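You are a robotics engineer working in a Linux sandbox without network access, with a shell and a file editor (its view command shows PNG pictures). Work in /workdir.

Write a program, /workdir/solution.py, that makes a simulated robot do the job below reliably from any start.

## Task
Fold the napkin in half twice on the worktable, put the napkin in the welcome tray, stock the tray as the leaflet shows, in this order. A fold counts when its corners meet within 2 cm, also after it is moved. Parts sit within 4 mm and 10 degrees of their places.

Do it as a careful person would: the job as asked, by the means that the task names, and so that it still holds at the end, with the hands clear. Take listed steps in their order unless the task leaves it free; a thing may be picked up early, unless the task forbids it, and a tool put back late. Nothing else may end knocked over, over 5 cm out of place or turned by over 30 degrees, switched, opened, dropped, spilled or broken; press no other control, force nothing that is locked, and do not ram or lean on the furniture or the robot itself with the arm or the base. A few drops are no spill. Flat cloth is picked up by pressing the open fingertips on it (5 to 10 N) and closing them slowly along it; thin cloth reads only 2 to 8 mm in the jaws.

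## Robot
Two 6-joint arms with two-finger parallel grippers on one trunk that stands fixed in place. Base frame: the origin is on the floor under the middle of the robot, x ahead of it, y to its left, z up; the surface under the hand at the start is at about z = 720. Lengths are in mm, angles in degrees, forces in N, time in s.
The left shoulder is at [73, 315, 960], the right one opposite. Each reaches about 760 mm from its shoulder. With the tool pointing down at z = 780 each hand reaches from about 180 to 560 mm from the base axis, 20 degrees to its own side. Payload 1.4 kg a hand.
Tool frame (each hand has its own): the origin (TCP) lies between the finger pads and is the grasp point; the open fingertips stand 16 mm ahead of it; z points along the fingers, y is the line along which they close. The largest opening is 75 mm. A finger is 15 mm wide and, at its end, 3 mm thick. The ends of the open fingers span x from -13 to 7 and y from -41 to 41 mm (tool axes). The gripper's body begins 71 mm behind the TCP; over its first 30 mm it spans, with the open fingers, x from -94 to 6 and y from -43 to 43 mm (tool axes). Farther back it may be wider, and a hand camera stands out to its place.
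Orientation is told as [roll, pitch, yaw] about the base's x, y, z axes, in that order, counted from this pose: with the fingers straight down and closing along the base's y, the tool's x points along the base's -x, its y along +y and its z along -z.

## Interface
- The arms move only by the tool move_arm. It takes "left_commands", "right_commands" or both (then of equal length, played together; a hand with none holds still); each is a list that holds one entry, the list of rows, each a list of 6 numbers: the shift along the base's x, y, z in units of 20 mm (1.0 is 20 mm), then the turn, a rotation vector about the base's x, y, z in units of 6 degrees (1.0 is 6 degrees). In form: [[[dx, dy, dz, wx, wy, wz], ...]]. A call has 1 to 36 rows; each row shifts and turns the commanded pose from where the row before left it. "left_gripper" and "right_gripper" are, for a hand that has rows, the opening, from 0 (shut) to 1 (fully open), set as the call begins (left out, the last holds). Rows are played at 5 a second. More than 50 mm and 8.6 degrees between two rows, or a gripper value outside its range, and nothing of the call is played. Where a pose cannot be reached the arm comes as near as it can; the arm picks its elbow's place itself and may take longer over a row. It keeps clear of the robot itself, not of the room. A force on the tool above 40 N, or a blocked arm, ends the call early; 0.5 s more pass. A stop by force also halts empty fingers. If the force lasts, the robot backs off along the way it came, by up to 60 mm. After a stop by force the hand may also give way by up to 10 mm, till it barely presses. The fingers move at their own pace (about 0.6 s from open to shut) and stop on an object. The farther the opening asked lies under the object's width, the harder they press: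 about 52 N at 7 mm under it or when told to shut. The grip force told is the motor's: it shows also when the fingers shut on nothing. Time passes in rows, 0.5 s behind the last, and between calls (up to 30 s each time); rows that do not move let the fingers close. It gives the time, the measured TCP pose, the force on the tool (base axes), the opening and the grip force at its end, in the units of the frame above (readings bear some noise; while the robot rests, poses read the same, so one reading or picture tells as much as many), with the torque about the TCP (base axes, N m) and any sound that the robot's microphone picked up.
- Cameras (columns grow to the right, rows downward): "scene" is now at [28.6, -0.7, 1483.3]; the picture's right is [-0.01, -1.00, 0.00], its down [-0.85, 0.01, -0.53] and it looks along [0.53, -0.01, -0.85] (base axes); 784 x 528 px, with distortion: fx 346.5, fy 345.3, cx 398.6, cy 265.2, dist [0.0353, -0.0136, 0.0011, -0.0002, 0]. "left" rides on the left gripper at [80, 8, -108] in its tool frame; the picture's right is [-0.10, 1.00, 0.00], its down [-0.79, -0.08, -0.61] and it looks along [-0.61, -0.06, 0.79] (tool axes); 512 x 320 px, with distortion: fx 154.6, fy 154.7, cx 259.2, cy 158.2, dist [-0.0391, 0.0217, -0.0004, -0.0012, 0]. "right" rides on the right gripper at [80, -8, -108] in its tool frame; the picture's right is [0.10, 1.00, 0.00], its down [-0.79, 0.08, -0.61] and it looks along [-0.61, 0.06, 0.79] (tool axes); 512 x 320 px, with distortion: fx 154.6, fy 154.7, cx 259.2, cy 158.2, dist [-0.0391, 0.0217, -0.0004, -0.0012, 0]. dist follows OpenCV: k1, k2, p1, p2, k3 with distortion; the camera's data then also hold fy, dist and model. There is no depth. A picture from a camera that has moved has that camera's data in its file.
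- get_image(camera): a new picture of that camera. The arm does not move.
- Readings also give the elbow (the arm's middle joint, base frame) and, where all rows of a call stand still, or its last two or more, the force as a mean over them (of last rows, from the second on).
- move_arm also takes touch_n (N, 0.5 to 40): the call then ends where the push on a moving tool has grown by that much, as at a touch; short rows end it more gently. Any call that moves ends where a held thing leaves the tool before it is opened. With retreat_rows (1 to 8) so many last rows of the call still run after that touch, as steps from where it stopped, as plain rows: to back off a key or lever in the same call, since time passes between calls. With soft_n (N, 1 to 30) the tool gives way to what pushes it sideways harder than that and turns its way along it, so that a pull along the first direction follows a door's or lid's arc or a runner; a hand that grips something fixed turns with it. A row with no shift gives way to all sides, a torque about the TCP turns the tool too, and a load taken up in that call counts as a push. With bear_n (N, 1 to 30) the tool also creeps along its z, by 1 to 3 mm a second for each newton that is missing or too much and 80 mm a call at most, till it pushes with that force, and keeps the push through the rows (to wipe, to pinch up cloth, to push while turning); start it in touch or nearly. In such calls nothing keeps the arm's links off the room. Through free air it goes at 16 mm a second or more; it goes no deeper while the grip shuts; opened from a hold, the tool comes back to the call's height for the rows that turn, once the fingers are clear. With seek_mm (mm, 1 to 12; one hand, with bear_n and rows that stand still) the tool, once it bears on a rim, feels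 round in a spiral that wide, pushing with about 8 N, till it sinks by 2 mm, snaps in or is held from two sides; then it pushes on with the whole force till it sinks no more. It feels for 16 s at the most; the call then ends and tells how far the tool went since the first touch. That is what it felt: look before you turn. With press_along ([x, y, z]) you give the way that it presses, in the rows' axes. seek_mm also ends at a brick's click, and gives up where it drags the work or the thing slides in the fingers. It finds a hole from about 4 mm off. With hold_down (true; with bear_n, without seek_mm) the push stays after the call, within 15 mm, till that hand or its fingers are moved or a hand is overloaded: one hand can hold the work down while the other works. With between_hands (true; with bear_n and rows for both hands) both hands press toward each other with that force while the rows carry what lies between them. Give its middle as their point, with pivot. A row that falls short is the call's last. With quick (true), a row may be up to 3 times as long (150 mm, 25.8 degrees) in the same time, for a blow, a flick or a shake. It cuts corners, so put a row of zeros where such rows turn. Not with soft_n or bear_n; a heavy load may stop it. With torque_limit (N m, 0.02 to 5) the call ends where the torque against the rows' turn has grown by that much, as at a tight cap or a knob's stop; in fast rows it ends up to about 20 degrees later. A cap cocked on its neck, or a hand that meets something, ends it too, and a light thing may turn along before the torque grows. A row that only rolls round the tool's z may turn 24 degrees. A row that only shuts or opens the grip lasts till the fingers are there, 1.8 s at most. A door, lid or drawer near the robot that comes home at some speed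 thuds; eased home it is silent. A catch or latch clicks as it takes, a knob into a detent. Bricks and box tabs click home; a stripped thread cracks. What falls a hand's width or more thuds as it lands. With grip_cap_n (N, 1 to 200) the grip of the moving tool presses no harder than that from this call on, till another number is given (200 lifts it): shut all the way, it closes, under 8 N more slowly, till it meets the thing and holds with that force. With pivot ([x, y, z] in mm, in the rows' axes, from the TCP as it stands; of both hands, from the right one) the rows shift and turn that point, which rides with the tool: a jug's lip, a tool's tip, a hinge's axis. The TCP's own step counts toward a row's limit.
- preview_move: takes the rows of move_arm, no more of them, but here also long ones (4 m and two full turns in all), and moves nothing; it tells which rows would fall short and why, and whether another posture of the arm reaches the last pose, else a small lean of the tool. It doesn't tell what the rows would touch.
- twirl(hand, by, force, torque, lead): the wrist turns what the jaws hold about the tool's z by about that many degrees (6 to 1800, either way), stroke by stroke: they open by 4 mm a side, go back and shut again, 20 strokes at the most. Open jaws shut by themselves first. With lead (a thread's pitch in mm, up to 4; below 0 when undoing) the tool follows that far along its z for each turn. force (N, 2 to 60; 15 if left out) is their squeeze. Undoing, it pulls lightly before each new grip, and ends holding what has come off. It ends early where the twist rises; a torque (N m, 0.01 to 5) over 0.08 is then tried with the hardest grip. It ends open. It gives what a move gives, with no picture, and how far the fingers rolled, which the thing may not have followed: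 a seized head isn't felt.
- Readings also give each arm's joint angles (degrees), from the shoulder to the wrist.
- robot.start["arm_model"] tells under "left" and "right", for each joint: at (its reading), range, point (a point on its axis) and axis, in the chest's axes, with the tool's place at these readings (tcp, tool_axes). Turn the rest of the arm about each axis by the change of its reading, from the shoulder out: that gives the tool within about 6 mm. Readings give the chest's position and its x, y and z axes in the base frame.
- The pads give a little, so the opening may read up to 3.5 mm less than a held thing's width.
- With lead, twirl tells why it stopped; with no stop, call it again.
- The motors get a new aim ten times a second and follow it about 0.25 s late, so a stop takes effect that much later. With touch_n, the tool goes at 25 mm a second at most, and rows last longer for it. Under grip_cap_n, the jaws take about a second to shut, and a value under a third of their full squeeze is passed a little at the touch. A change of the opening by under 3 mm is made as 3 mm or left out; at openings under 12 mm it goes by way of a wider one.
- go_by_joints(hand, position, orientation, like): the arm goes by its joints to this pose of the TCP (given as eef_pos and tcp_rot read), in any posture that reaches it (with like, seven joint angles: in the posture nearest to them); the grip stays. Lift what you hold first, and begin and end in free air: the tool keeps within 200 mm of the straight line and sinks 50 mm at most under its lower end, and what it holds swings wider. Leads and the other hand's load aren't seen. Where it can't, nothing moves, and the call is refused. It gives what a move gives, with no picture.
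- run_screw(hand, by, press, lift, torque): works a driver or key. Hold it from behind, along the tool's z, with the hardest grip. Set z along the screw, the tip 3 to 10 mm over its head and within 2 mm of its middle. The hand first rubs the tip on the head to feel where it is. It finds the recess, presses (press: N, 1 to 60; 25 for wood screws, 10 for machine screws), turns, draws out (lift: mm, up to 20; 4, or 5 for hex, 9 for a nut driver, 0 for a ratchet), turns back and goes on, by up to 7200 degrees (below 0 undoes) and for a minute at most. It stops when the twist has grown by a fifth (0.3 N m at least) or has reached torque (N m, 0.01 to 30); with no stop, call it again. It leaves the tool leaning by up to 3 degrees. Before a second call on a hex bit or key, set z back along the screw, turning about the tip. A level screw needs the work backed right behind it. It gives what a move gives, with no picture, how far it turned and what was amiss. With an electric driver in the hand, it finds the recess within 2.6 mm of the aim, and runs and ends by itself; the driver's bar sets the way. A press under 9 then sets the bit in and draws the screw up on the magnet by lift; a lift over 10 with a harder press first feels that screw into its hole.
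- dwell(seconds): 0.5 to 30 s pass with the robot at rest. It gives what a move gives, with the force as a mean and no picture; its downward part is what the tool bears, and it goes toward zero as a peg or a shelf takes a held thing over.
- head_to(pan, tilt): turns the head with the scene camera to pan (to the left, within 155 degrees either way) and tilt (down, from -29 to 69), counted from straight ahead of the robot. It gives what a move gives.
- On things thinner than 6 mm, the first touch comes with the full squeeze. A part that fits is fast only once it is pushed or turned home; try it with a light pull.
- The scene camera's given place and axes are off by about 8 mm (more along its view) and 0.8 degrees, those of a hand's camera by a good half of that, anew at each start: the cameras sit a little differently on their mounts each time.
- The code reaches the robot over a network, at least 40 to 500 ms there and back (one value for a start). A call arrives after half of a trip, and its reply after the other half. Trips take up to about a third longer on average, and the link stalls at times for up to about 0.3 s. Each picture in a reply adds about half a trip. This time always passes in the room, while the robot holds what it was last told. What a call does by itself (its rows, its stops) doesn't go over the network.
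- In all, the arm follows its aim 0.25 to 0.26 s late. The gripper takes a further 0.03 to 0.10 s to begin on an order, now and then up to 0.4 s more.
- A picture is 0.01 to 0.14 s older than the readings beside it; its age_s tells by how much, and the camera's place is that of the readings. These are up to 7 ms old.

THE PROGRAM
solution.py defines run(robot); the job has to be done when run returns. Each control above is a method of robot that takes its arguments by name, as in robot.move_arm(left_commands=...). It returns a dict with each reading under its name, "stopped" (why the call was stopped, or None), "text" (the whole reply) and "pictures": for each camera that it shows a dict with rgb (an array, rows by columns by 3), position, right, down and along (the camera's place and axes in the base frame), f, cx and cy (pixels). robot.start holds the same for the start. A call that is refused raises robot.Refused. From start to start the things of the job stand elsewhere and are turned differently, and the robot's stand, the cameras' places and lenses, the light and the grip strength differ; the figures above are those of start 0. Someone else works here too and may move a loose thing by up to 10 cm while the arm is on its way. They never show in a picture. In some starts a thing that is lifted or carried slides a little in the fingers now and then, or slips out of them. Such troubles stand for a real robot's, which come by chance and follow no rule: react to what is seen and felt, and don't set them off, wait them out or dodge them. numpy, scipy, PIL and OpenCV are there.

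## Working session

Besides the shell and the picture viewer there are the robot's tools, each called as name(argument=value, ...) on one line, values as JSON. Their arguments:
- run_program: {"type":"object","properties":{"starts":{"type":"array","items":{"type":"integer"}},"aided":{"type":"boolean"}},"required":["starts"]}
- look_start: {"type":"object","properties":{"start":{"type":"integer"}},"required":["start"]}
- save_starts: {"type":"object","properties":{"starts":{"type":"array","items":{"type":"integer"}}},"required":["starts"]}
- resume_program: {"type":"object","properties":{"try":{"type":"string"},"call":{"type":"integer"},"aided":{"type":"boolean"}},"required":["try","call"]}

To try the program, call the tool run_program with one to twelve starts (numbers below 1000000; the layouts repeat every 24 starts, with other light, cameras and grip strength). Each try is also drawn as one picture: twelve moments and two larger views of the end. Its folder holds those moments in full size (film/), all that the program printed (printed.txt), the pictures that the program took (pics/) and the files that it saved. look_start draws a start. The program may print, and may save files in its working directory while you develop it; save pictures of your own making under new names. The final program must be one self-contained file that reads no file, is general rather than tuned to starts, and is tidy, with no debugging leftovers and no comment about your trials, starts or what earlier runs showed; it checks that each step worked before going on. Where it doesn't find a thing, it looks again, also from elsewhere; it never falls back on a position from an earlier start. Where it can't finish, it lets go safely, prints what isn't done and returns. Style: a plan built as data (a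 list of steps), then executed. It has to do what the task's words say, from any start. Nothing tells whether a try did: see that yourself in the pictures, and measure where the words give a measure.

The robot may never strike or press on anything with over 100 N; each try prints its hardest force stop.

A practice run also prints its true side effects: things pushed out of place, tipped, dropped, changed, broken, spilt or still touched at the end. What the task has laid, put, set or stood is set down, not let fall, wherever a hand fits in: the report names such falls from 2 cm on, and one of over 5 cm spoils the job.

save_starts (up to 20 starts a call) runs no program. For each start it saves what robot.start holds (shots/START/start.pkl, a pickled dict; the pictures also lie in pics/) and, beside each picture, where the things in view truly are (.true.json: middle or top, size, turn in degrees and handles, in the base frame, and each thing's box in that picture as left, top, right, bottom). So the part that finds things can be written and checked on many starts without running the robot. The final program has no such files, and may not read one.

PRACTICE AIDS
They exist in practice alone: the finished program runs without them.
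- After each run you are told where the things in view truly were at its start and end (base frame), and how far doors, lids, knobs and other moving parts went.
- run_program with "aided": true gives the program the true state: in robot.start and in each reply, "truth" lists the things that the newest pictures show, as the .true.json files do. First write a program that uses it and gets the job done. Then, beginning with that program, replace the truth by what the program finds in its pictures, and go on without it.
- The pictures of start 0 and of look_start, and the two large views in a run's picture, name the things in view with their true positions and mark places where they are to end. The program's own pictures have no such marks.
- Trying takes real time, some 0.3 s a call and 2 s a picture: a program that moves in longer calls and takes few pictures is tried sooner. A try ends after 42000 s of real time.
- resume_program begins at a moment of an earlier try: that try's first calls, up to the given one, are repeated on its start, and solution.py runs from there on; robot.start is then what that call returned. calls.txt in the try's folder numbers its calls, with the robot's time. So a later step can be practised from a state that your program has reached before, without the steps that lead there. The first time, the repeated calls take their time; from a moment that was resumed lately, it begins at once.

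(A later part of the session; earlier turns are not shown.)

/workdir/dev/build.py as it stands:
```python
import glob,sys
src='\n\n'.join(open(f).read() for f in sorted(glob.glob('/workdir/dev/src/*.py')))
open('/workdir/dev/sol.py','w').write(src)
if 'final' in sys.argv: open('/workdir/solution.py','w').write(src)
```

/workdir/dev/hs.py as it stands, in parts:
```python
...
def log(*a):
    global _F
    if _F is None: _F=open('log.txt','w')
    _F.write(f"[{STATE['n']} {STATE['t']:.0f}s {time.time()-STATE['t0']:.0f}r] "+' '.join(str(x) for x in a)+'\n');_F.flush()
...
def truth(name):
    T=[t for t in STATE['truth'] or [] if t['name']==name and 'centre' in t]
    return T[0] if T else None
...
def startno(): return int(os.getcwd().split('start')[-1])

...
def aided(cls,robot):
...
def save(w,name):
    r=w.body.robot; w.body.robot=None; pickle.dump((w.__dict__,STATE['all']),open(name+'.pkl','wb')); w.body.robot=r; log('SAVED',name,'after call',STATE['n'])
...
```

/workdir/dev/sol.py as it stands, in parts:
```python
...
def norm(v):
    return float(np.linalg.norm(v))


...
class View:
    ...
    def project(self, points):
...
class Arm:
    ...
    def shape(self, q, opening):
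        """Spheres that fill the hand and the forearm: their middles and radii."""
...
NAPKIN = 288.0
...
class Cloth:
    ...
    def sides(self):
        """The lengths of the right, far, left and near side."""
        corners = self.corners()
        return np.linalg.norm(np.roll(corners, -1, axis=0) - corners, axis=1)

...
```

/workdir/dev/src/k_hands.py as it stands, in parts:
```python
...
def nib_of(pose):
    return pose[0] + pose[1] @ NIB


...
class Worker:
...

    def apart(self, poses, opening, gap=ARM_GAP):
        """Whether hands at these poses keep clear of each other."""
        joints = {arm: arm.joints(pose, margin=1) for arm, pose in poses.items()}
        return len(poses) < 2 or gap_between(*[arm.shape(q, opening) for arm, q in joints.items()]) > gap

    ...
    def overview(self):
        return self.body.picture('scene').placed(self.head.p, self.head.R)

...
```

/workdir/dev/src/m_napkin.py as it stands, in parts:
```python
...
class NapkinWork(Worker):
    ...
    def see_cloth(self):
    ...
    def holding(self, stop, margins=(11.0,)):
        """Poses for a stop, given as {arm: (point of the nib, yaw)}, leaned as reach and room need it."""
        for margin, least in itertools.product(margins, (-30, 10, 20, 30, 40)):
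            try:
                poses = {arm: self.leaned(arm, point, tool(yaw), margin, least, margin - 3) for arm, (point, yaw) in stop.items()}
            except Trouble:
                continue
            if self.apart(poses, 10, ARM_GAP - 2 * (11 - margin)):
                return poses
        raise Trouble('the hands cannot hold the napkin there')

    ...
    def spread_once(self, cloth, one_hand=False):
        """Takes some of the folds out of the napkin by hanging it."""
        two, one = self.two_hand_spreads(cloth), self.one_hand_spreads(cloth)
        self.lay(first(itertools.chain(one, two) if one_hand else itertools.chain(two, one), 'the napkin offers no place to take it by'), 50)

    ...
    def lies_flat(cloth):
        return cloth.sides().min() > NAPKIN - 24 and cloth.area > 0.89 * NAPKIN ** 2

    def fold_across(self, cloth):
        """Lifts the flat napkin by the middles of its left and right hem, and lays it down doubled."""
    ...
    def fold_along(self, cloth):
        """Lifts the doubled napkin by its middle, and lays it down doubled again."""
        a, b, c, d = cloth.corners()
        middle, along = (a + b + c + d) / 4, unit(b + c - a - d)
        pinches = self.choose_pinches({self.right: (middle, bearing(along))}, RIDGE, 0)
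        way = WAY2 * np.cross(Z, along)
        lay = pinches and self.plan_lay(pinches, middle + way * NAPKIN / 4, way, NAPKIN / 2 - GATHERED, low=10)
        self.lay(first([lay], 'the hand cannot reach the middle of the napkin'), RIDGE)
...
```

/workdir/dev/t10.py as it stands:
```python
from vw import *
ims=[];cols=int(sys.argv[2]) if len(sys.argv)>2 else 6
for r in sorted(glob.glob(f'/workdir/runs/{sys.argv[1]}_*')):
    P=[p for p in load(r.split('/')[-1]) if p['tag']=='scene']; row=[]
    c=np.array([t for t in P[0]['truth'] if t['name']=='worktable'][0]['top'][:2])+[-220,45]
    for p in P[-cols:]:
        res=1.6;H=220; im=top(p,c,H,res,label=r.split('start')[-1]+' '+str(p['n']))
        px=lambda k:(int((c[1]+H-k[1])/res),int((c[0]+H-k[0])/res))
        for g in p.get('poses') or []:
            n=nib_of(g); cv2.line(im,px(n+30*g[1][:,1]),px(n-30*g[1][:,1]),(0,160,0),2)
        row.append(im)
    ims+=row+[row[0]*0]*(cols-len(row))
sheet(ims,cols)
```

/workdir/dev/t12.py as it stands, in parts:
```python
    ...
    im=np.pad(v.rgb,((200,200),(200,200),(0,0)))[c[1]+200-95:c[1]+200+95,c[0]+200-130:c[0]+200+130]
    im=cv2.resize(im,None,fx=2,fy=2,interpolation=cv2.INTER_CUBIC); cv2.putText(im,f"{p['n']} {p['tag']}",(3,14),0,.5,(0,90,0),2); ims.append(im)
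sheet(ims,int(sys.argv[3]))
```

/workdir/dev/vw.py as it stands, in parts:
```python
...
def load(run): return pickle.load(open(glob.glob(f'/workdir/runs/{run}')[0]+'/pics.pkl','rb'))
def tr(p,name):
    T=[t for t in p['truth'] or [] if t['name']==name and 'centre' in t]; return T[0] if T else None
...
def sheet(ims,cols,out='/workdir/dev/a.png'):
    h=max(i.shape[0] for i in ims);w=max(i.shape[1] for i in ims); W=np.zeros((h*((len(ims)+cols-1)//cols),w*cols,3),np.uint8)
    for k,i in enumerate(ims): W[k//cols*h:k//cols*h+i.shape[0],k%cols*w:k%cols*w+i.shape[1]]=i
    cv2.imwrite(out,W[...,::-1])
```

```bash
cd /workdir/dev; cat > p_fold.py <<'E'
import sys; sys.path.insert(0,'/workdir/dev')
from hs import *
def gaps():
    oc=np.array(truth('napkin')['own_corners'],float); return [round(norm((oc[i]-oc[j])[:2])) for i,j in ((0,1),(2,3),(1,2),(3,0),(0,2),(1,3))]
@guarded
def run(robot):
    w=aided(NapkinWork,robot); k=startno()//24
    sol.RIDGE=[40,55,30][k%3]; sol.WAY1=[1,-1][k//2%2]
    def hook(tag,pinches=None):
        if tag=='plan':
            STATE['pics'][-1]['poses']=[p.pose for p in pinches.values()]; log('PLAN',[(p.point.round(),round(p.yaw),p.lean) for p in pinches.values()]); return
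        log('  ',tag,*[f'{a.name[0]} open {a.opening} nib {nib_of(a.pose)}' for a in w.arms])
        if tag!='pressed' and stage: w.overview(); STATE['pics'][-1]['tag']=tag
    sol.HOOK=hook; stage=0
    def see(tag):
        c=w.see_cloth(); STATE['pics'][-1]['cloth']=c; log('SEE',tag,'area',round(c.area/NAPKIN**2,2),'sides',c.sides().round(),'true',truth('napkin')['lies_open'],gaps()); return c
    for i in range(7):
        c=see('spread')
        if w.lies_flat(c): break
        sol.ARM_GAP=26 if i==0 and k%2 else 42; sol.SPINCOST=3 if i==0 else .3
        try: w.spread_once(c,i==0 and k%2==0)
        except Trouble as e: log('TROUBLE',e,[a.opening for a in w.arms])
    else: return
    save(w,'flat'); stage=1
    w.fold_across(c); c=see('fold1'); save(w,'half')
    w.fold_along(c); c=see('fold2'); save(w,'quarter')
E
sed -i 's/def apart(self, poses, opening, gap=ARM_GAP)/def apart(self, poses, opening, give=0.0)/; s/for arm, q in joints.items()\]) > gap/for arm, q in joints.items()]) > ARM_GAP - give/' src/k_hands.py; sed -i 's/self.apart(poses, 10, ARM_GAP - 2 \* (11 - margin))/self.apart(poses, 10, 2 * (11 - margin))/' src/m_napkin.py; python build.py; cp p_fold.py ../solution.py
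```

```text
(no output)
```

run_program(starts=[0,26,51,77,108,136,165,185], aided=true)

```text
start 0: the program ran to its end; ended at 374 s after 142 calls; force stops 0; side effects: none; picture: runs/017_start0/film.png
truly, at the start (base frame, mm): napkin middle [457.0, 40.0, 742.0], its own corners [[462.0, 38.0, 720.0], [503.0, -40.0, 725.0], [401.0, 6.0, 721.0], [464.0, 132.0, 721.0]], 20% lying open; worktable top [660.0, -5.0, 720.0], turned -90.0 degrees; welcome tray top [536.0, -276.0, 726.0], turned 166.0 degrees; welcome tray middle [521.0, -337.0, 734.0], turned 166.0 degrees; schnapps flask middle [333.0, 363.0, 790.0], turned -149.0 degrees; cranberry jam jar middle [661.0, 262.0, 740.0], turned -86.0 degrees; apricot jam jar middle [267.0, 301.0, 740.0], turned 87.0 degrees; little honey jar middle [602.0, 360.0, 753.0], turned -122.0 degrees; pewter cup middle [539.0, 404.0, 751.0], turned 52.0 degrees; pewter cup middle [424.0, 365.0, 751.0], turned -92.0 degrees; souvenir cow bell middle [422.0, 285.0, 757.0], turned -92.0 degrees; wooden heart middle [410.0, 481.0, 730.0], turned 179.0 degrees; pantry board middle [463.0, 324.0, 724.0], turned -92.0 degrees
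truly, at the end (base frame, mm): napkin middle [477.0, 63.0, 725.0], its own corners [[603.0, 193.0, 732.0], [582.0, -57.0, 721.0], [348.0, -71.0, 740.0], [391.0, 200.0, 721.0]], 76% lying open; worktable top [660.0, -5.0, 720.0], turned -90.0 degrees; welcome tray top [536.0, -276.0, 726.0], turned 166.0 degrees; welcome tray middle [521.0, -337.0, 734.0], turned 166.0 degrees; schnapps flask middle [333.0, 363.0, 790.0], turned -149.0 degrees; cranberry jam jar middle [661.0, 262.0, 740.0], turned -86.0 degrees; apricot jam jar middle [267.0, 301.0, 740.0], turned 87.0 degrees; little honey jar middle [602.0, 360.0, 753.0], turned -122.0 degrees; pewter cup middle [539.0, 404.0, 751.0], turned 52.0 degrees; pewter cup middle [424.0, 365.0, 751.0], turned -92.0 degrees; souvenir cow bell middle [422.0, 285.0, 757.0], turned -92.0 degrees; wooden heart middle [410.0, 481.0, 730.0], turned 179.0 degrees; pantry board middle [463.0, 324.0, 724.0], turned -92.0 degrees; welcome tray leaflet middle [821.0, -29.0, 853.0], turned -92.0 degrees

start 26: the program ran to its end; ended at 410 s after 151 calls; force stops 0; side effects: none; picture: runs/017_start26/film.png
truly, at the start (base frame, mm): napkin middle [507.0, 90.0, 742.0], its own corners [[512.0, 88.0, 720.0], [553.0, 10.0, 725.0], [451.0, 56.0, 721.0], [514.0, 182.0, 721.0]], 20% lying open; worktable top [710.0, 45.0, 720.0], turned -90.0 degrees; welcome tray top [589.0, -256.0, 726.0], turned 158.0 degrees; welcome tray middle [565.0, -314.0, 734.0], turned 158.0 degrees; schnapps flask middle [622.0, 447.0, 790.0], turned -78.0 degrees; cranberry jam jar middle [638.0, 369.0, 753.0], turned -78.0 degrees; apricot jam jar middle [387.0, 305.0, 753.0], turned -1.0 degrees; little honey jar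 middle [565.0, 354.0, 753.0], turned -78.0 degrees; pewter cup middle [501.0, 464.0, 751.0], turned 85.0 degrees; pewter cup middle [429.0, 436.0, 751.0], turned -13.0 degrees; souvenir cow bell middle [446.0, 292.0, 757.0], turned 97.0 degrees; wooden heart middle [394.0, 359.0, 759.0], turned -172.0 degrees; pantry board middle [522.0, 386.0, 724.0], turned -78.0 degrees
truly, at the end (base frame, mm): napkin middle [464.0, 96.0, 723.0], its own corners [[598.0, -21.0, 721.0], [602.0, 232.0, 736.0], [327.0, 237.0, 727.0], [332.0, -22.0, 724.0]], 82% lying open; worktable top [710.0, 45.0, 720.0], turned -90.0 degrees; welcome tray middle [565.0, -314.0, 734.0], turned 158.0 degrees; schnapps flask middle [622.0, 447.0, 790.0], turned -78.0 degrees; cranberry jam jar middle [638.0, 369.0, 753.0], turned -78.0 degrees; apricot jam jar middle [387.0, 305.0, 753.0], turned -1.0 degrees; little honey jar middle [565.0, 354.0, 753.0], turned -78.0 degrees; pewter cup middle [429.0, 436.0, 751.0], turned -13.0 degrees; souvenir cow bell middle [446.0, 292.0, 757.0], turned 97.0 degrees; wooden heart middle [394.0, 359.0, 759.0], turned -172.0 degrees; pantry board middle [522.0, 386.0, 724.0], turned -78.0 degrees

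start 51: the program ran to its end; ended at 350 s after 133 calls; force stops 1, the hardest at 40 N; side effects: none; picture: runs/017_start51/film.png
truly, at the start (base frame, mm): napkin middle [457.0, 40.0, 742.0], its own corners [[462.0, 38.0, 720.0], [503.0, -40.0, 725.0], [401.0, 6.0, 721.0], [464.0, 132.0, 721.0]], 20% lying open; worktable top [660.0, -5.0, 720.0], turned -90.0 degrees; welcome tray top [536.0, -342.0, 726.0], turned 124.0 degrees; welcome tray middle [484.0, -378.0, 734.0], turned 124.0 degrees; schnapps flask middle [494.0, 492.0, 740.0], turned -1.0 degrees; cranberry jam jar middle [652.0, 255.0, 740.0], turned 93.0 degrees; apricot jam jar middle [351.0, 200.0, 740.0], turned 1.0 degrees; little honey jar middle [495.0, 290.0, 753.0], turned -90.0 degrees; pewter cup middle [495.0, 370.0, 751.0], turned -90.0 degrees; pewter cup middle [367.0, 412.0, 751.0], turned 123.0 degrees; souvenir cow bell middle [420.0, 290.0, 757.0], turned -90.0 degrees; wooden heart middle [280.0, 363.0, 730.0], turned 129.0 degrees; pantry board middle [460.0, 330.0, 724.0], turned -90.0 degrees
truly, at the end (base frame, mm): napkin middle [410.0, 3.0, 724.0], its own corners [[561.0, -135.0, 721.0], [287.0, -126.0, 745.0], [293.0, 128.0, 721.0], [537.0, 152.0, 721.0]], 87% lying open; worktable top [660.0, -5.0, 720.0], turned -90.0 degrees; welcome tray top [536.0, -342.0, 726.0], turned 124.0 degrees; welcome tray middle [484.0, -378.0, 734.0], turned 124.0 degrees; cranberry jam jar middle [652.0, 255.0, 740.0], turned 93.0 degrees; apricot jam jar middle [351.0, 200.0, 740.0], turned 1.0 degrees; little honey jar middle [495.0, 290.0, 753.0], turned -90.0 degrees; pewter cup middle [495.0, 370.0, 751.0], turned -90.0 degrees; pewter cup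 middle [367.0, 412.0, 751.0], turned 123.0 degrees; souvenir cow bell middle [420.0, 290.0, 757.0], turned -90.0 degrees; wooden heart middle [280.0, 363.0, 730.0], turned 129.0 degrees; pantry board middle [460.0, 330.0, 724.0], turned -90.0 degrees

start 77: the program ran to its end; ended at 383 s after 150 calls; force stops 0; side effects: none; picture: runs/017_start77/film.png
truly, at the start (base frame, mm): napkin middle [457.0, 40.0, 742.0], its own corners [[462.0, 38.0, 720.0], [503.0, -40.0, 725.0], [401.0, 6.0, 721.0], [464.0, 132.0, 721.0]], 20% lying open; worktable top [660.0, -5.0, 720.0], turned -90.0 degrees; welcome tray top [485.0, -279.0, 726.0], turned 180.0 degrees; welcome tray middle [485.0, -342.0, 734.0], turned 180.0 degrees; schnapps flask middle [541.0, 495.0, 740.0], turned 1.0 degrees; cranberry jam jar middle [592.0, 264.0, 753.0], turned -176.0 degrees; apricot jam jar middle [258.0, 251.0, 739.0], turned 107.0 degrees; little honey jar middle [644.0, 383.0, 740.0], turned -89.0 degrees; pewter cup middle [487.0, 371.0, 751.0], turned -88.0 degrees; pewter cup middle [398.0, 463.0, 736.0], turned -8.0 degrees; souvenir cow bell middle [415.0, 288.0, 757.0], turned -88.0 degrees; wooden heart middle [311.0, 468.0, 730.0], turned 8.0 degrees; pantry board middle [454.0, 329.0, 724.0], turned -88.0 degrees
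truly, at the end (base frame, mm): napkin middle [452.0, 57.0, 723.0], its own corners [[336.0, 200.0, 721.0], [341.0, -89.0, 721.0], [599.0, -75.0, 728.0], [540.0, 134.0, 725.0]], 86% lying open; worktable top [660.0, -5.0, 720.0], turned -90.0 degrees; welcome tray top [485.0, -279.0, 726.0], turned 180.0 degrees; welcome tray middle [485.0, -342.0, 734.0], turned 180.0 degrees; schnapps flask middle [541.0, 495.0, 740.0], turned 1.0 degrees; cranberry jam jar middle [592.0, 264.0, 753.0], turned -176.0 degrees; apricot jam jar middle [258.0, 251.0, 739.0], turned 107.0 degrees; little honey jar middle [644.0, 383.0, 740.0], turned -89.0 degrees; pewter cup middle [487.0, 371.0, 751.0], turned -88.0 degrees; pewter cup middle [398.0, 463.0, 736.0], turned -8.0 degrees; souvenir cow bell middle [415.0, 288.0, 757.0], turned -88.0 degrees; welcome tray leaflet middle [721.0, -66.0, 853.0], turned -89.0 degrees; pantry board middle [454.0, 329.0, 724.0], turned -88.0 degrees

start 108: the program ran to its end; ended at 372 s after 127 calls; force stops 1, the hardest at 58 N; side effects: none; picture: runs/017_start108/film.png
truly, at the start (base frame, mm): napkin middle [507.0, 90.0, 742.0], its own corners [[512.0, 88.0, 720.0], [553.0, 10.0, 725.0], [451.0, 56.0, 721.0], [514.0, 182.0, 721.0]], 20% lying open; worktable top [710.0, 45.0, 720.0], turned -90.0 degrees; welcome tray top [476.0, -158.0, 726.0], turned -173.0 degrees; welcome tray middle [484.0, -220.0, 734.0], turned -173.0 degrees; schnapps flask middle [739.0, 458.0, 740.0], turned -86.0 degrees; cranberry jam jar middle [662.0, 263.0, 740.0], turned 9.0 degrees; apricot jam jar middle [397.0, 311.0, 753.0], turned 63.0 degrees; little honey jar middle [552.0, 342.0, 753.0], turned -86.0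 degrees; pewter cup middle [659.0, 370.0, 751.0], turned 114.0 degrees; pewter cup middle [460.0, 437.0, 751.0], turned -21.0 degrees; souvenir cow bell middle [478.0, 337.0, 757.0], turned -86.0 degrees; wooden heart middle [587.0, 460.0, 759.0], turned -92.0 degrees; pantry board middle [515.0, 380.0, 724.0], turned -86.0 degrees
truly, at the end (base frame, mm): napkin middle [604.0, 191.0, 738.0], its own corners [[541.0, 163.0, 721.0], [523.0, 131.0, 721.0], [631.0, 229.0, 762.0], [529.0, 185.0, 720.0]], 20% lying open; worktable top [710.0, 45.0, 720.0], turned -90.0 degrees; welcome tray top [476.0, -158.0, 726.0], turned -173.0 degrees; welcome tray middle [484.0, -220.0, 734.0], turned -173.0 degrees; schnapps flask middle [739.0, 458.0, 740.0], turned -86.0 degrees; cranberry jam jar middle [662.0, 263.0, 740.0], turned 9.0 degrees; apricot jam jar middle [397.0, 311.0, 753.0], turned 63.0 degrees; little honey jar middle [552.0, 342.0, 753.0], turned -86.0 degrees; pewter cup middle [659.0, 370.0, 751.0], turned 114.0 degrees; pewter cup middle [460.0, 437.0, 751.0], turned -21.0 degrees; souvenir cow bell middle [478.0, 337.0, 757.0], turned -86.0 degrees; wooden heart middle [587.0, 460.0, 759.0], turned -92.0 degrees; pantry board middle [515.0, 380.0, 724.0], turned -86.0 degrees; welcome tray leaflet middle [877.0, 30.0, 853.0], turned -109.0 degrees

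start 136: the program ran to its end; ended at 246 s after 103 calls; force stops 0; side effects: none; picture: runs/017_start136/film.png
truly, at the start (base frame, mm): napkin middle [407.0, 40.0, 742.0], its own corners [[412.0, 38.0, 720.0], [453.0, -40.0, 725.0], [351.0, 6.0, 721.0], [414.0, 132.0, 721.0]], 20% lying open; worktable top [610.0, -5.0, 720.0], turned -90.0 degrees; welcome tray top [545.0, -390.0, 726.0], turned 104.0 degrees; welcome tray middle [483.0, -405.0, 734.0], turned 104.0 degrees; schnapps flask middle [539.0, 496.0, 740.0], turned 2.0 degrees; cranberry jam jar middle [551.0, 266.0, 753.0], turned 166.0 degrees; apricot jam jar middle [261.0, 265.0, 753.0], turned -21.0 degrees; little honey jar middle [445.0, 290.0, 753.0], turned -90.0 degrees; pewter cup middle [278.0, 411.0, 751.0], turned 143.0 degrees; pewter cup middle [370.0, 370.0, 751.0], turned -90.0 degrees; souvenir cow bell middle [370.0, 290.0, 757.0], turned -90.0 degrees; wooden heart middle [267.0, 329.0, 759.0], turned -140.0 degrees; pantry board middle [410.0, 330.0, 724.0], turned -90.0 degrees
truly, at the end (base frame, mm): napkin middle [411.0, -12.0, 722.0], its own corners [[258.0, 118.0, 722.0], [526.0, 124.0, 743.0], [553.0, -142.0, 730.0], [312.0, -152.0, 721.0]], 90% lying open; worktable top [610.0, -5.0, 720.0], turned -90.0 degrees; welcome tray top [545.0, -390.0, 726.0], turned 104.0 degrees; welcome tray middle [483.0, -405.0, 734.0], turned 104.0 degrees; cranberry jam jar middle [551.0, 266.0, 753.0], turned 166.0 degrees; apricot jam jar middle [261.0, 265.0, 753.0], turned -21.0 degrees; little honey jar middle [445.0, 290.0, 753.0], turned -90.0 degrees; pewter cup middle [278.0, 411.0, 751.0], turned 143.0 degrees; pewter cup middle [370.0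, 370.0, 751.0], turned -90.0 degrees; souvenir cow bell middle [370.0, 290.0, 757.0], turned -90.0 degrees; wooden heart middle [267.0, 329.0, 759.0], turned -140.0 degrees; pantry board middle [410.0, 330.0, 724.0], turned -90.0 degrees; welcome tray leaflet middle [719.0, 55.0, 853.0], turned -87.0 degrees
EXC  self.pinch(poses)
    ~~~~~~~~~~^^^^^^^
  File "/workdir/dev/sol.py", line 1094, in pinch
    self.check_held(poses)
    ~~~~~~~~~~~~~~~^^^^^^^
  File "/workdir/dev/sol.py", line 1098, in check_held
    raise Trouble('the napkin is not in the fingers')
sol.Trouble: the napkin is not in the fingers

start 165: the program ran to its end; ended at 369 s after 132 calls; force stops 1, the hardest at 40 N; side effects: none; picture: runs/017_start165/film.png
truly, at the start (base frame, mm): napkin middle [457.0, 90.0, 742.0], its own corners [[462.0, 88.0, 720.0], [503.0, 10.0, 725.0], [401.0, 56.0, 721.0], [464.0, 182.0, 721.0]], 20% lying open; worktable top [660.0, 45.0, 720.0], turned -90.0 degrees; welcome tray top [414.0, -233.0, 726.0], turned -84.0 degrees; welcome tray middle [476.0, -227.0, 734.0], turned -84.0 degrees; schnapps flask middle [650.0, 537.0, 740.0], turned -29.0 degrees; cranberry jam jar middle [659.0, 307.0, 740.0], turned 88.0 degrees; apricot jam jar middle [350.0, 340.0, 753.0], turned -90.0 degrees; little honey jar middle [495.0, 340.0, 753.0], turned -90.0 degrees; pewter cup middle [505.0, 513.0, 736.0], turned -2.0 degrees; pewter cup middle [420.0, 420.0, 751.0], turned -90.0 degrees; souvenir cow bell middle [420.0, 340.0, 757.0], turned -90.0 degrees; wooden heart middle [328.0, 401.0, 759.0], turned -170.0 degrees; pantry board middle [460.0, 380.0, 724.0], turned -90.0 degrees
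truly, at the end (base frame, mm): napkin middle [477.0, 126.0, 727.0], its own corners [[573.0, -1.0, 721.0], [609.0, 214.0, 749.0], [342.0, 134.0, 725.0], [370.0, 40.0, 721.0]], 60% lying open; worktable top [660.0, 45.0, 720.0], turned -90.0 degrees; welcome tray top [414.0, -233.0, 726.0], turned -84.0 degrees; welcome tray middle [476.0, -227.0, 734.0], turned -84.0 degrees; schnapps flask middle [650.0, 537.0, 740.0], turned -29.0 degrees; cranberry jam jar middle [659.0, 307.0, 740.0], turned 88.0 degrees; apricot jam jar middle [350.0, 340.0, 753.0], turned -90.0 degrees; little honey jar middle [495.0, 340.0, 753.0], turned -90.0 degrees; pewter cup middle [505.0, 513.0, 736.0], turned -2.0 degrees; pewter cup middle [420.0, 420.0, 751.0], turned -90.0 degrees; souvenir cow bell middle [420.0, 340.0, 757.0], turned -90.0 degrees; wooden heart middle [328.0, 401.0, 759.0], turned -170.0 degrees; pantry board middle [460.0, 380.0, 724.0], turned -90.0 degrees; welcome tray leaflet middle [804.0, -9.0, 853.0], turned -83.0 degrees

start 185: the program ran to its end; ended at 391 s after 156 calls; force stops 0; side effects: none; picture: runs/017_start185/film.png
truly, at the start (base frame, mm): napkin middle [457.0, 90.0, 742.0], its own corners [[462.0, 88.0, 720.0], [503.0, 10.0, 725.0], [401.0, 56.0, 721.0], [464.0, 182.0, 721.0]], 20% lying open; worktable top [660.0, 45.0, 720.0], turned -90.0 degrees; welcome tray top [471.0, -310.0, 726.0], turned -2.0 degrees; welcome tray middle [474.0, -247.0, 734.0], turned -2.0 degrees; schnapps flask middle [688.0, 488.0, 740.0], turned 134.0 degrees; cranberry jam jar middle [660.0, 306.0, 740.0], turned -88.0 degrees; apricot jam jar middle [304.0, 279.0, 749.0], turned 84.0 degrees; little honey jar middle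 [495.0, 340.0, 753.0], turned -90.0 degrees; pewter cup middle [325.0, 385.0, 751.0], turned -87.0 degrees; pewter cup middle [471.0, 451.0, 751.0], turned -35.0 degrees; souvenir cow bell middle [353.0, 446.0, 757.0], turned -103.0 degrees; wooden heart middle [647.0, 407.0, 730.0], turned -75.0 degrees; pantry board middle [460.0, 380.0, 724.0], turned -90.0 degrees
truly, at the end (base frame, mm): napkin middle [405.0, 85.0, 729.0], its own corners [[468.0, 142.0, 721.0], [440.0, 166.0, 726.0], [478.0, 177.0, 721.0], [417.0, 180.0, 721.0]], 28% lying open; worktable top [660.0, 45.0, 720.0], turned -90.0 degrees; welcome tray top [471.0, -310.0, 726.0], turned -2.0 degrees; welcome tray middle [474.0, -247.0, 734.0], turned -2.0 degrees; schnapps flask middle [688.0, 488.0, 740.0], turned 134.0 degrees; cranberry jam jar middle [660.0, 306.0, 740.0], turned -88.0 degrees; apricot jam jar middle [304.0, 279.0, 749.0], turned 84.0 degrees; little honey jar middle [495.0, 340.0, 753.0], turned -90.0 degrees; pewter cup middle [325.0, 385.0, 751.0], turned -87.0 degrees; pewter cup middle [471.0, 451.0, 751.0], turned -35.0 degrees; souvenir cow bell middle [353.0, 446.0, 757.0], turned -103.0 degrees; wooden heart middle [647.0, 407.0, 730.0], turned -75.0 degrees
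```

```bash
cd /workdir/dev; python t10.py 017 8; for r in ../runs/017_*; do echo $r; grep -h "SEE\|TROUBLE\|stopped" $r/log.txt | sed 's/sides.*true/T/; s/ [0-9]*s [0-9]*r//; s/SEE//; s/spread area//' | cut -c1-70 | tr '\n' ';'; echo; done
```

```text
../runs/017_start0
[15]   0.2 T 0.2 [88, 141, 112, 94, 69, 176];[30]   0.44 T 0.42 [85, 114, 218, 266, 155, 332];[47]   0.66 T 0.65 [270, 156, 123, 188, 244, 261];[70]   0.87 T 0.85 [280, 280, 218, 249, 377, 352];[89]   0.76 T 0.75 [241, 288, 248, 215, 380, 319];[108]   0.81 T 0.81 [281, 255, 253, 199, 369, 328];[126]   0.83 T 0.81 [265, 264, 241, 218, 371, 328];
../runs/017_start108
[15]   0.2 T 0.2 [88, 141, 112, 94, 69, 176];[32]   0.35 T 0.35 [123, 150, 178, 205, 55, 327];[41]    ! stopped in row 4 (right hand): the held thing left the tool;;[41]    stopped stopped in row 4 (right hand): the held thing left the;[43] TROUBLE stopped in row 4 (right hand): the held thing left the to;[46]   0.35 T 0.35 [122, 136, 176, 193, 56, 310];[64]   0.38 T 0.38 [239, 133, 187, 60, 123, 286];[82]   0.44 T 0.44 [254, 151, 172, 183, 208, 306];[101]   0.4 T 0.41 [244, 156, 150, 147, 223, 265];[110]    stopped stopped in row 1 (right hand): the force on the tool ;[112] TROUBLE the fingers jammed on the table [30.4, 29.6];[115]   0.38 T 0.38 [230, 140, 153, 159, 221, 253];
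../runs/017_start136
[15]   0.2 T 0.2 [88, 141, 112, 94, 69, 176];[39]   0.74 T 0.73 [282, 276, 279, 60, 255, 341];[59]   0.88 T 0.89 [251, 258, 258, 257, 349, 374];[77]   0.89 T 0.9 [290, 258, 268, 278, 391, 382];[89] TROUBLE the napkin is not in the fingers [30.0, 30.0];[92]   0.93 T 0.93 [271, 275, 262, 269, 401, 360];
../runs/017_start165
[15]   0.2 T 0.2 [88, 141, 112, 94, 69, 176];[31]   0.33 T 0.32 [150, 129, 197, 168, 53, 317];[52]   0.45 T 0.44 [163, 222, 212, 282, 76, 320];[64] TROUBLE the right hand cannot reach [424. 119. 755.] [29.6, 29.6];[67]   0.45 T 0.43 [167, 217, 223, 282, 84, 322];[87]   0.47 T 0.46 [249, 212, 285, 277, 79, 338];[92]    stopped stopped in row 5 (left hand): the force on the tool pa;[94] TROUBLE stopped in row 5 (left hand): the force on the tool passe;[97]   0.47 T 0.45 [248, 212, 281, 277, 77, 339];[116]   0.38 T 0.37 [244, 196, 184, 265, 94, 314];
../runs/017_start185
[15]   0.2 T 0.2 [88, 141, 112, 94, 69, 176];[37]   0.51 T 0.48 [261, 239, 196, 280, 69, 282];[39] TROUBLE a hand fell short of its way [49.6, 49.8];[42]   0.51 T 0.48 [261, 239, 196, 280, 69, 282];[55] TROUBLE a hand fell short of its way [30.0, 29.6];[58]   0.57 T 0.53 [257, 235, 190, 282, 73, 288];[77]   0.68 T 0.67 [284, 211, 110, 265, 222, 320];[98]   0.89 T 0.88 [266, 280, 249, 285, 410, 350];[117]   0.91 T 0.91 [288, 277, 283, 281, 412, 386];[137]  fold1 area 0.5 T 0.53 [286, 289, 31, 14, 289, 288];[156]  fold2 area 0.26 T 0.28 [37, 61, 40, 64, 36, 27];
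../runs/017_start26
[15]   0.2 T 0.2 [88, 141, 112, 94, 69, 176];[38]   0.49 T 0.47 [281, 211, 196, 257, 95, 318];[60]   0.67 T 0.68 [275, 206, 135, 272, 255, 332];[81]   0.87 T 0.88 [278, 266, 280, 260, 401, 364];[101]   0.84 T 0.84 [252, 267, 268, 255, 375, 361];[119]   0.81 T 0.81 [261, 247, 279, 265, 388, 355];[138]   0.85 T 0.87 [228, 275, 269, 258, 374, 354];
../runs/017_start51
[15]   0.2 T 0.2 [88, 141, 112, 94, 69, 176];[29]   0.46 T 0.44 [116, 180, 255, 280, 149, 342];[48]   0.77 T 0.76 [275, 279, 217, 247, 364, 358];[68]   0.76 T 0.76 [266, 192, 289, 250, 344, 359];[86]   0.78 T 0.77 [264, 203, 259, 258, 356, 338];[94]    stopped stopped in row 4 (right hand): the force on the tool p;[96] TROUBLE stopped in row 4 (right hand): the force on the tool pass;[99]   0.77 T 0.77 [263, 195, 262, 258, 352, 338];[120]   0.81 T 0.81 [277, 229, 285, 247, 365, 367];
../runs/017_start77
[15]   0.2 T 0.2 [88, 141, 112, 94, 69, 176];[39]   0.55 T 0.52 [281, 223, 232, 266, 61, 325];[59]   0.91 T 0.9 [280, 293, 284, 279, 404, 399];[78]   0.91 T 0.92 [291, 282, 292, 240, 371, 409];[97]   0.89 T 0.89 [296, 284, 254, 260, 389, 386];[115]   0.83 T 0.85 [277, 293, 245, 246, 381, 370];[134]   0.72 T 0.73 [271, 239, 224, 179, 355, 287];
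```

View /workdir/dev/a.png

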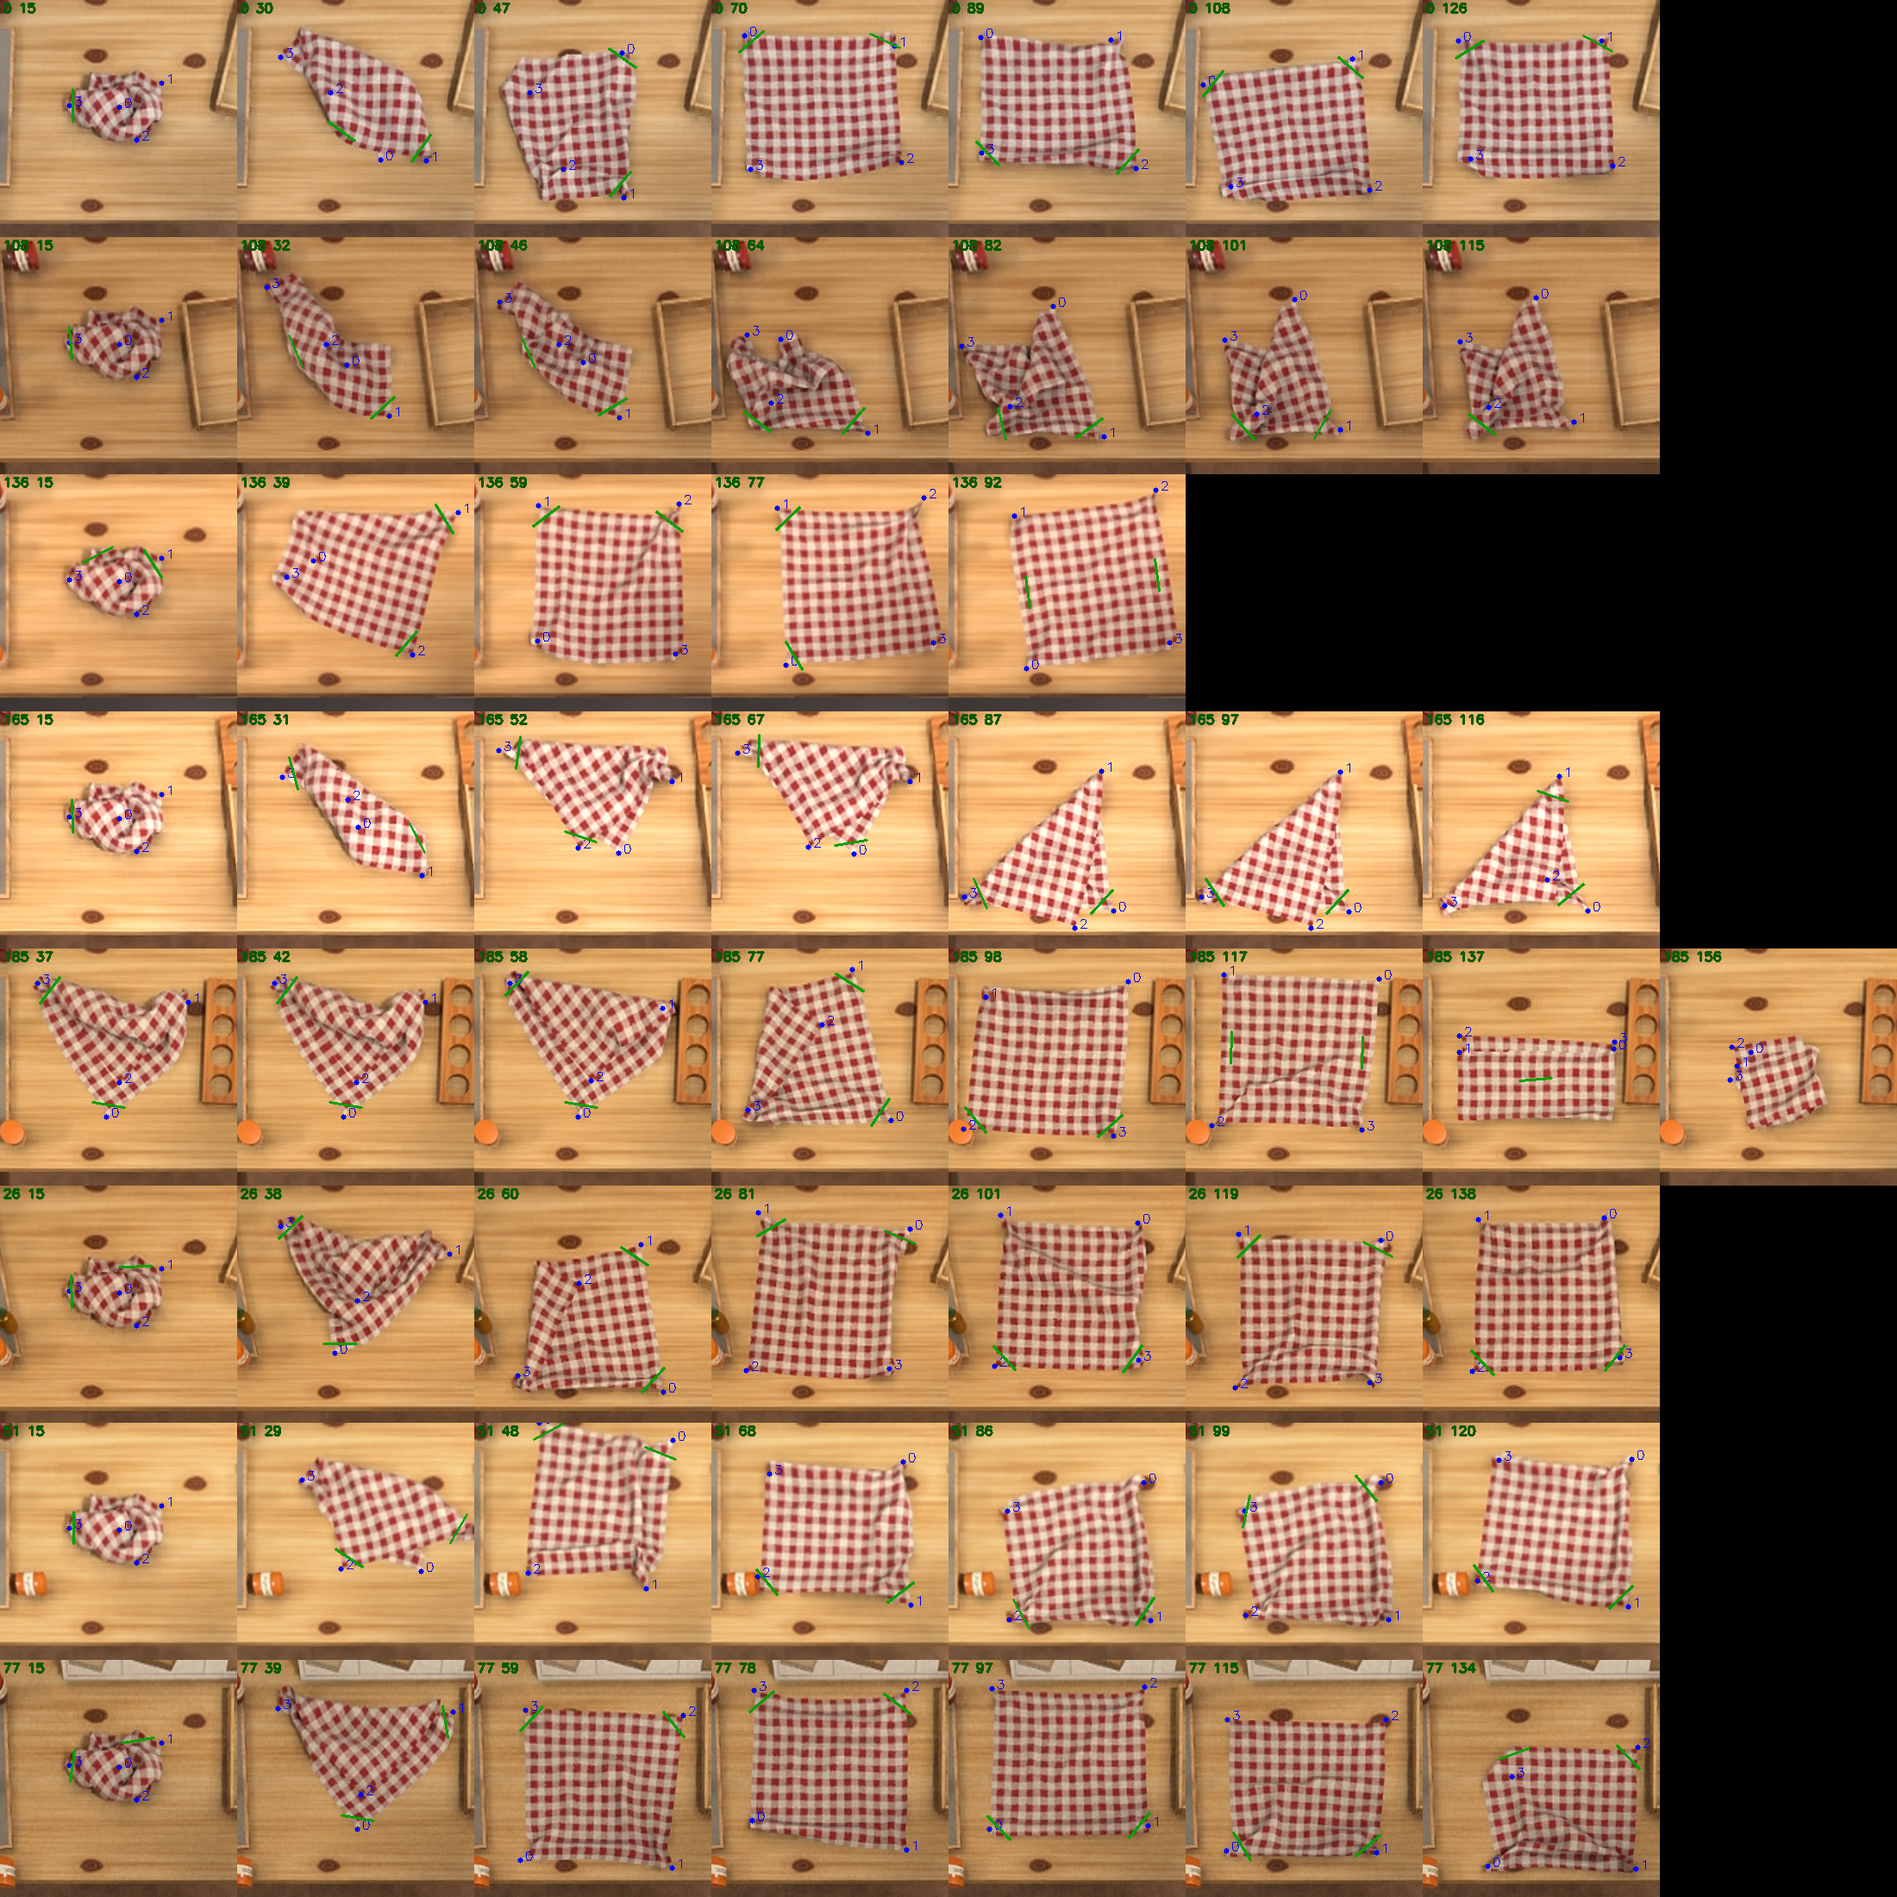

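```bash
cd /workdir/dev; cat > t19.py <<'E'
from vw import *
P=[p for p in load(sys.argv[1]) if p['n']>=int(sys.argv[2]) and p['tag'] in sys.argv[3].split(',')]
ims=[]
for p in P[:int(sys.argv[4]) if len(sys.argv)>4 else 12]:
    v=p['view']; t=tr(p,'napkin')
    if v.rgb.shape[0]>400:
        c=v.project(np.array(t['centre']) if t else np.array([450,60,760])).astype(int); im=v.rgb[max(c[1]-75,0):c[1]+75,c[0]-100:c[0]+100]; im=cv2.resize(im,(512,384),interpolation=cv2.INTER_CUBIC)
    else: im=v.rgb.copy()
    cv2.putText(im,f"{p['n']} {p['tag']}",(3,14),0,.5,(0,90,0),2); ims.append(im)
sheet(ims,3)
E
python t19.py 017_start185 117 scene,hang,down,left,right; grep -A40 "^\[117" ../runs/017_start185/log.txt | grep -v look | cut -c1-230; grep -A14 "^\[92 " ../runs/017_start136/log.txt | grep -v look | cut -c1-230
```

```text
[117 300s 776r] NAP  741.0 0.91 [[603, -49, 723], [612, 239, 721], [330, 259, 726], [324, -18, 721]]
[117 300s 776r] SEE spread area 0.91 sides [271. 293. 271. 265.] true 0.91 [288, 277, 283, 281, 412, 386]
[117 300s 776r] SAVED flat after call 117
[117 300s 777r] PLAN [(array([476., 225., 720.]), -92, 0), (array([466., -18., 720.]), 88, 15)]
[124 316s 796r]    pressed l open 55.4 nib [476.5 225.4 719.9] r open 55.2 nib [465.7 -15.7 719.9]
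[125 322s 830r]   grip left 1.9 34.9N nib [481.1 225.3 719.8] [-92.7  -1.5   0.9] F [-5.   0.   9.8] right 2.1 22.6N nib [475.5  -8.1 720.3] [87.7 16.3 -1.9] F [-4.3 -2.7 10.5]
[128 328s 858r]    hang l open 1.9 nib [447.2 231.5 875.7] r open 2.1 nib [447.8 -19.6 877.5]
[129 328s 860r] NAP  893.0 0.1 [[450, -49, 769], [443, 239, 766], [438, 242, 729], [442, -42, 747]]
[131 335s 894r]    down l open 1.9 nib [357.5 230.9 730. ] r open 2.1 nib [358.8 -18.8 728.9]
[132 335s 896r] NAP  743.0 0.49 [[465, -46, 731], [467, 242, 721], [498, 243, 721], [482, -46, 732]]
[133 337s 901r]   grip left 29.8 0.1N nib [358.  230.4 730.2] [-90.1   2.6   9.7] F [ 2.6 -1.  -2.7] right 30.0 0.1N nib [357.7 -19.3 728.7] [89.9  6.2 -7. ] F [ 4.1  2.1 -2. ]
[137 347s 913r] NAP  736.0 0.53 [[467, -44, 734], [467, 242, 721], [498, 243, 721], [481, -46, 732]]
[137 347s 913r] SEE fold1 area 0.5 sides [142. 264. 153. 305.] true 0.53 [286, 289, 31, 14, 289, 288]
[137 347s 913r] SAVED half after call 137
[137 347s 913r] PLAN [(array([417., 100., 720.]), 5, 15)]
[144 363s 928r]    pressed l open 29.8 nib [143.1 554.5 990. ] r open 55.2 nib [419.7 102.4 718. ]
[145 370s 955r]   grip right 2.5 10.5N nib [425.3 106.5 718. ] [ 4.5 17.2  0.7] F [-0.8 -0.8 10.7]
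[147 374s 970r]    hang l open 29.8 nib [143.5 555.2 990.6] r open 2.5 nib [415.2  91.8 873. ]
[148 374s 971r] NAP  894.0 0.11 [[440, 67, 743], [434, 126, 750], [479, 130, 736], [432, 93, 727]]
[150 380s 993r]    down l open 29.8 nib [143.3 555.6 991.1] r open 2.5 nib [425.1  28.4 735.5]
[151 380s 994r] NAP  762.0 0.27 [[468, 142, 721], [439, 165, 727], [478, 177, 721], [417, 179, 721]]
[152 382s 998r]   grip right 29.6 0.1N nib [425.2  29.3 736. ] [4.9 0.4 0.8] F [ 3.3  2.3 -0.5]
[156 391s 1006r] NAP  757.0 0.28 [[468, 142, 721], [440, 166, 726], [478, 177, 721], [417, 180, 721]]
[156 391s 1006r] SEE fold2 area 0.26 sides [149. 148. 135. 142.] true 0.28 [37, 61, 40, 64, 36, 27]
[156 391s 1006r] SAVED quarter after call 156
[92 224s 607r] NAP  743.0 0.93 [[249, 115, 724], [519, 134, 743], [572, -123, 734], [298, -150, 721]]
[92 224s 607r] SEE spread area 0.93 sides [280. 278. 278. 278.] true 0.93 [271, 275, 262, 269, 401, 360]
[92 224s 607r] SAVED flat after call 92
[92 224s 607r] PLAN [(array([391., 113., 720.]), -82, 0), (array([ 423., -127.,  720.]), 98, 15)]
[99 239s 623r]    pressed l open 30.0 nib [391.2 111.5 718.3] r open 30.0 nib [ 424.3 -126.2  720.7]
[100 241s 632r]   grip left 0.0 45.8N nib [393.7 109.9 718.1] [-82.3   0.4   0.1] F [-5.1  1.   8.6] right 1.5 59.5N nib [ 424.6 -124.6  720.4] [97.1 15.4 -0.4] F [-2.9 -1.5 12.1]
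[102 245s 643r]   grip left 30.0 0.1N nib [393.5 111.4 742.2] [-82.6   0.2  -0. ] F [ 0.4 -1.6 -2.5] right 29.5 0.0N nib [ 424.  -124.6  743.7] [97.8 15.3 -0.3] F [-1.3  0.  -3.1]
[103 246s 644r] Traceback (most recent call last):
  File "/workdir/dev/hs.py", line 41, in run
    try: f(robot)
         ~^^^^^^^
  File "solution.py", line 25, in run
    w.fold_across(c); c=see('fold1'); save(w,'half')
    ~~~~~~~~~~~~~^^^
  File "/workdir/dev/sol.py", line 1213, in fold_across
    self.lay(first(lays, 'the hands cannot reach the middles of the hems'), RIDGE)
```

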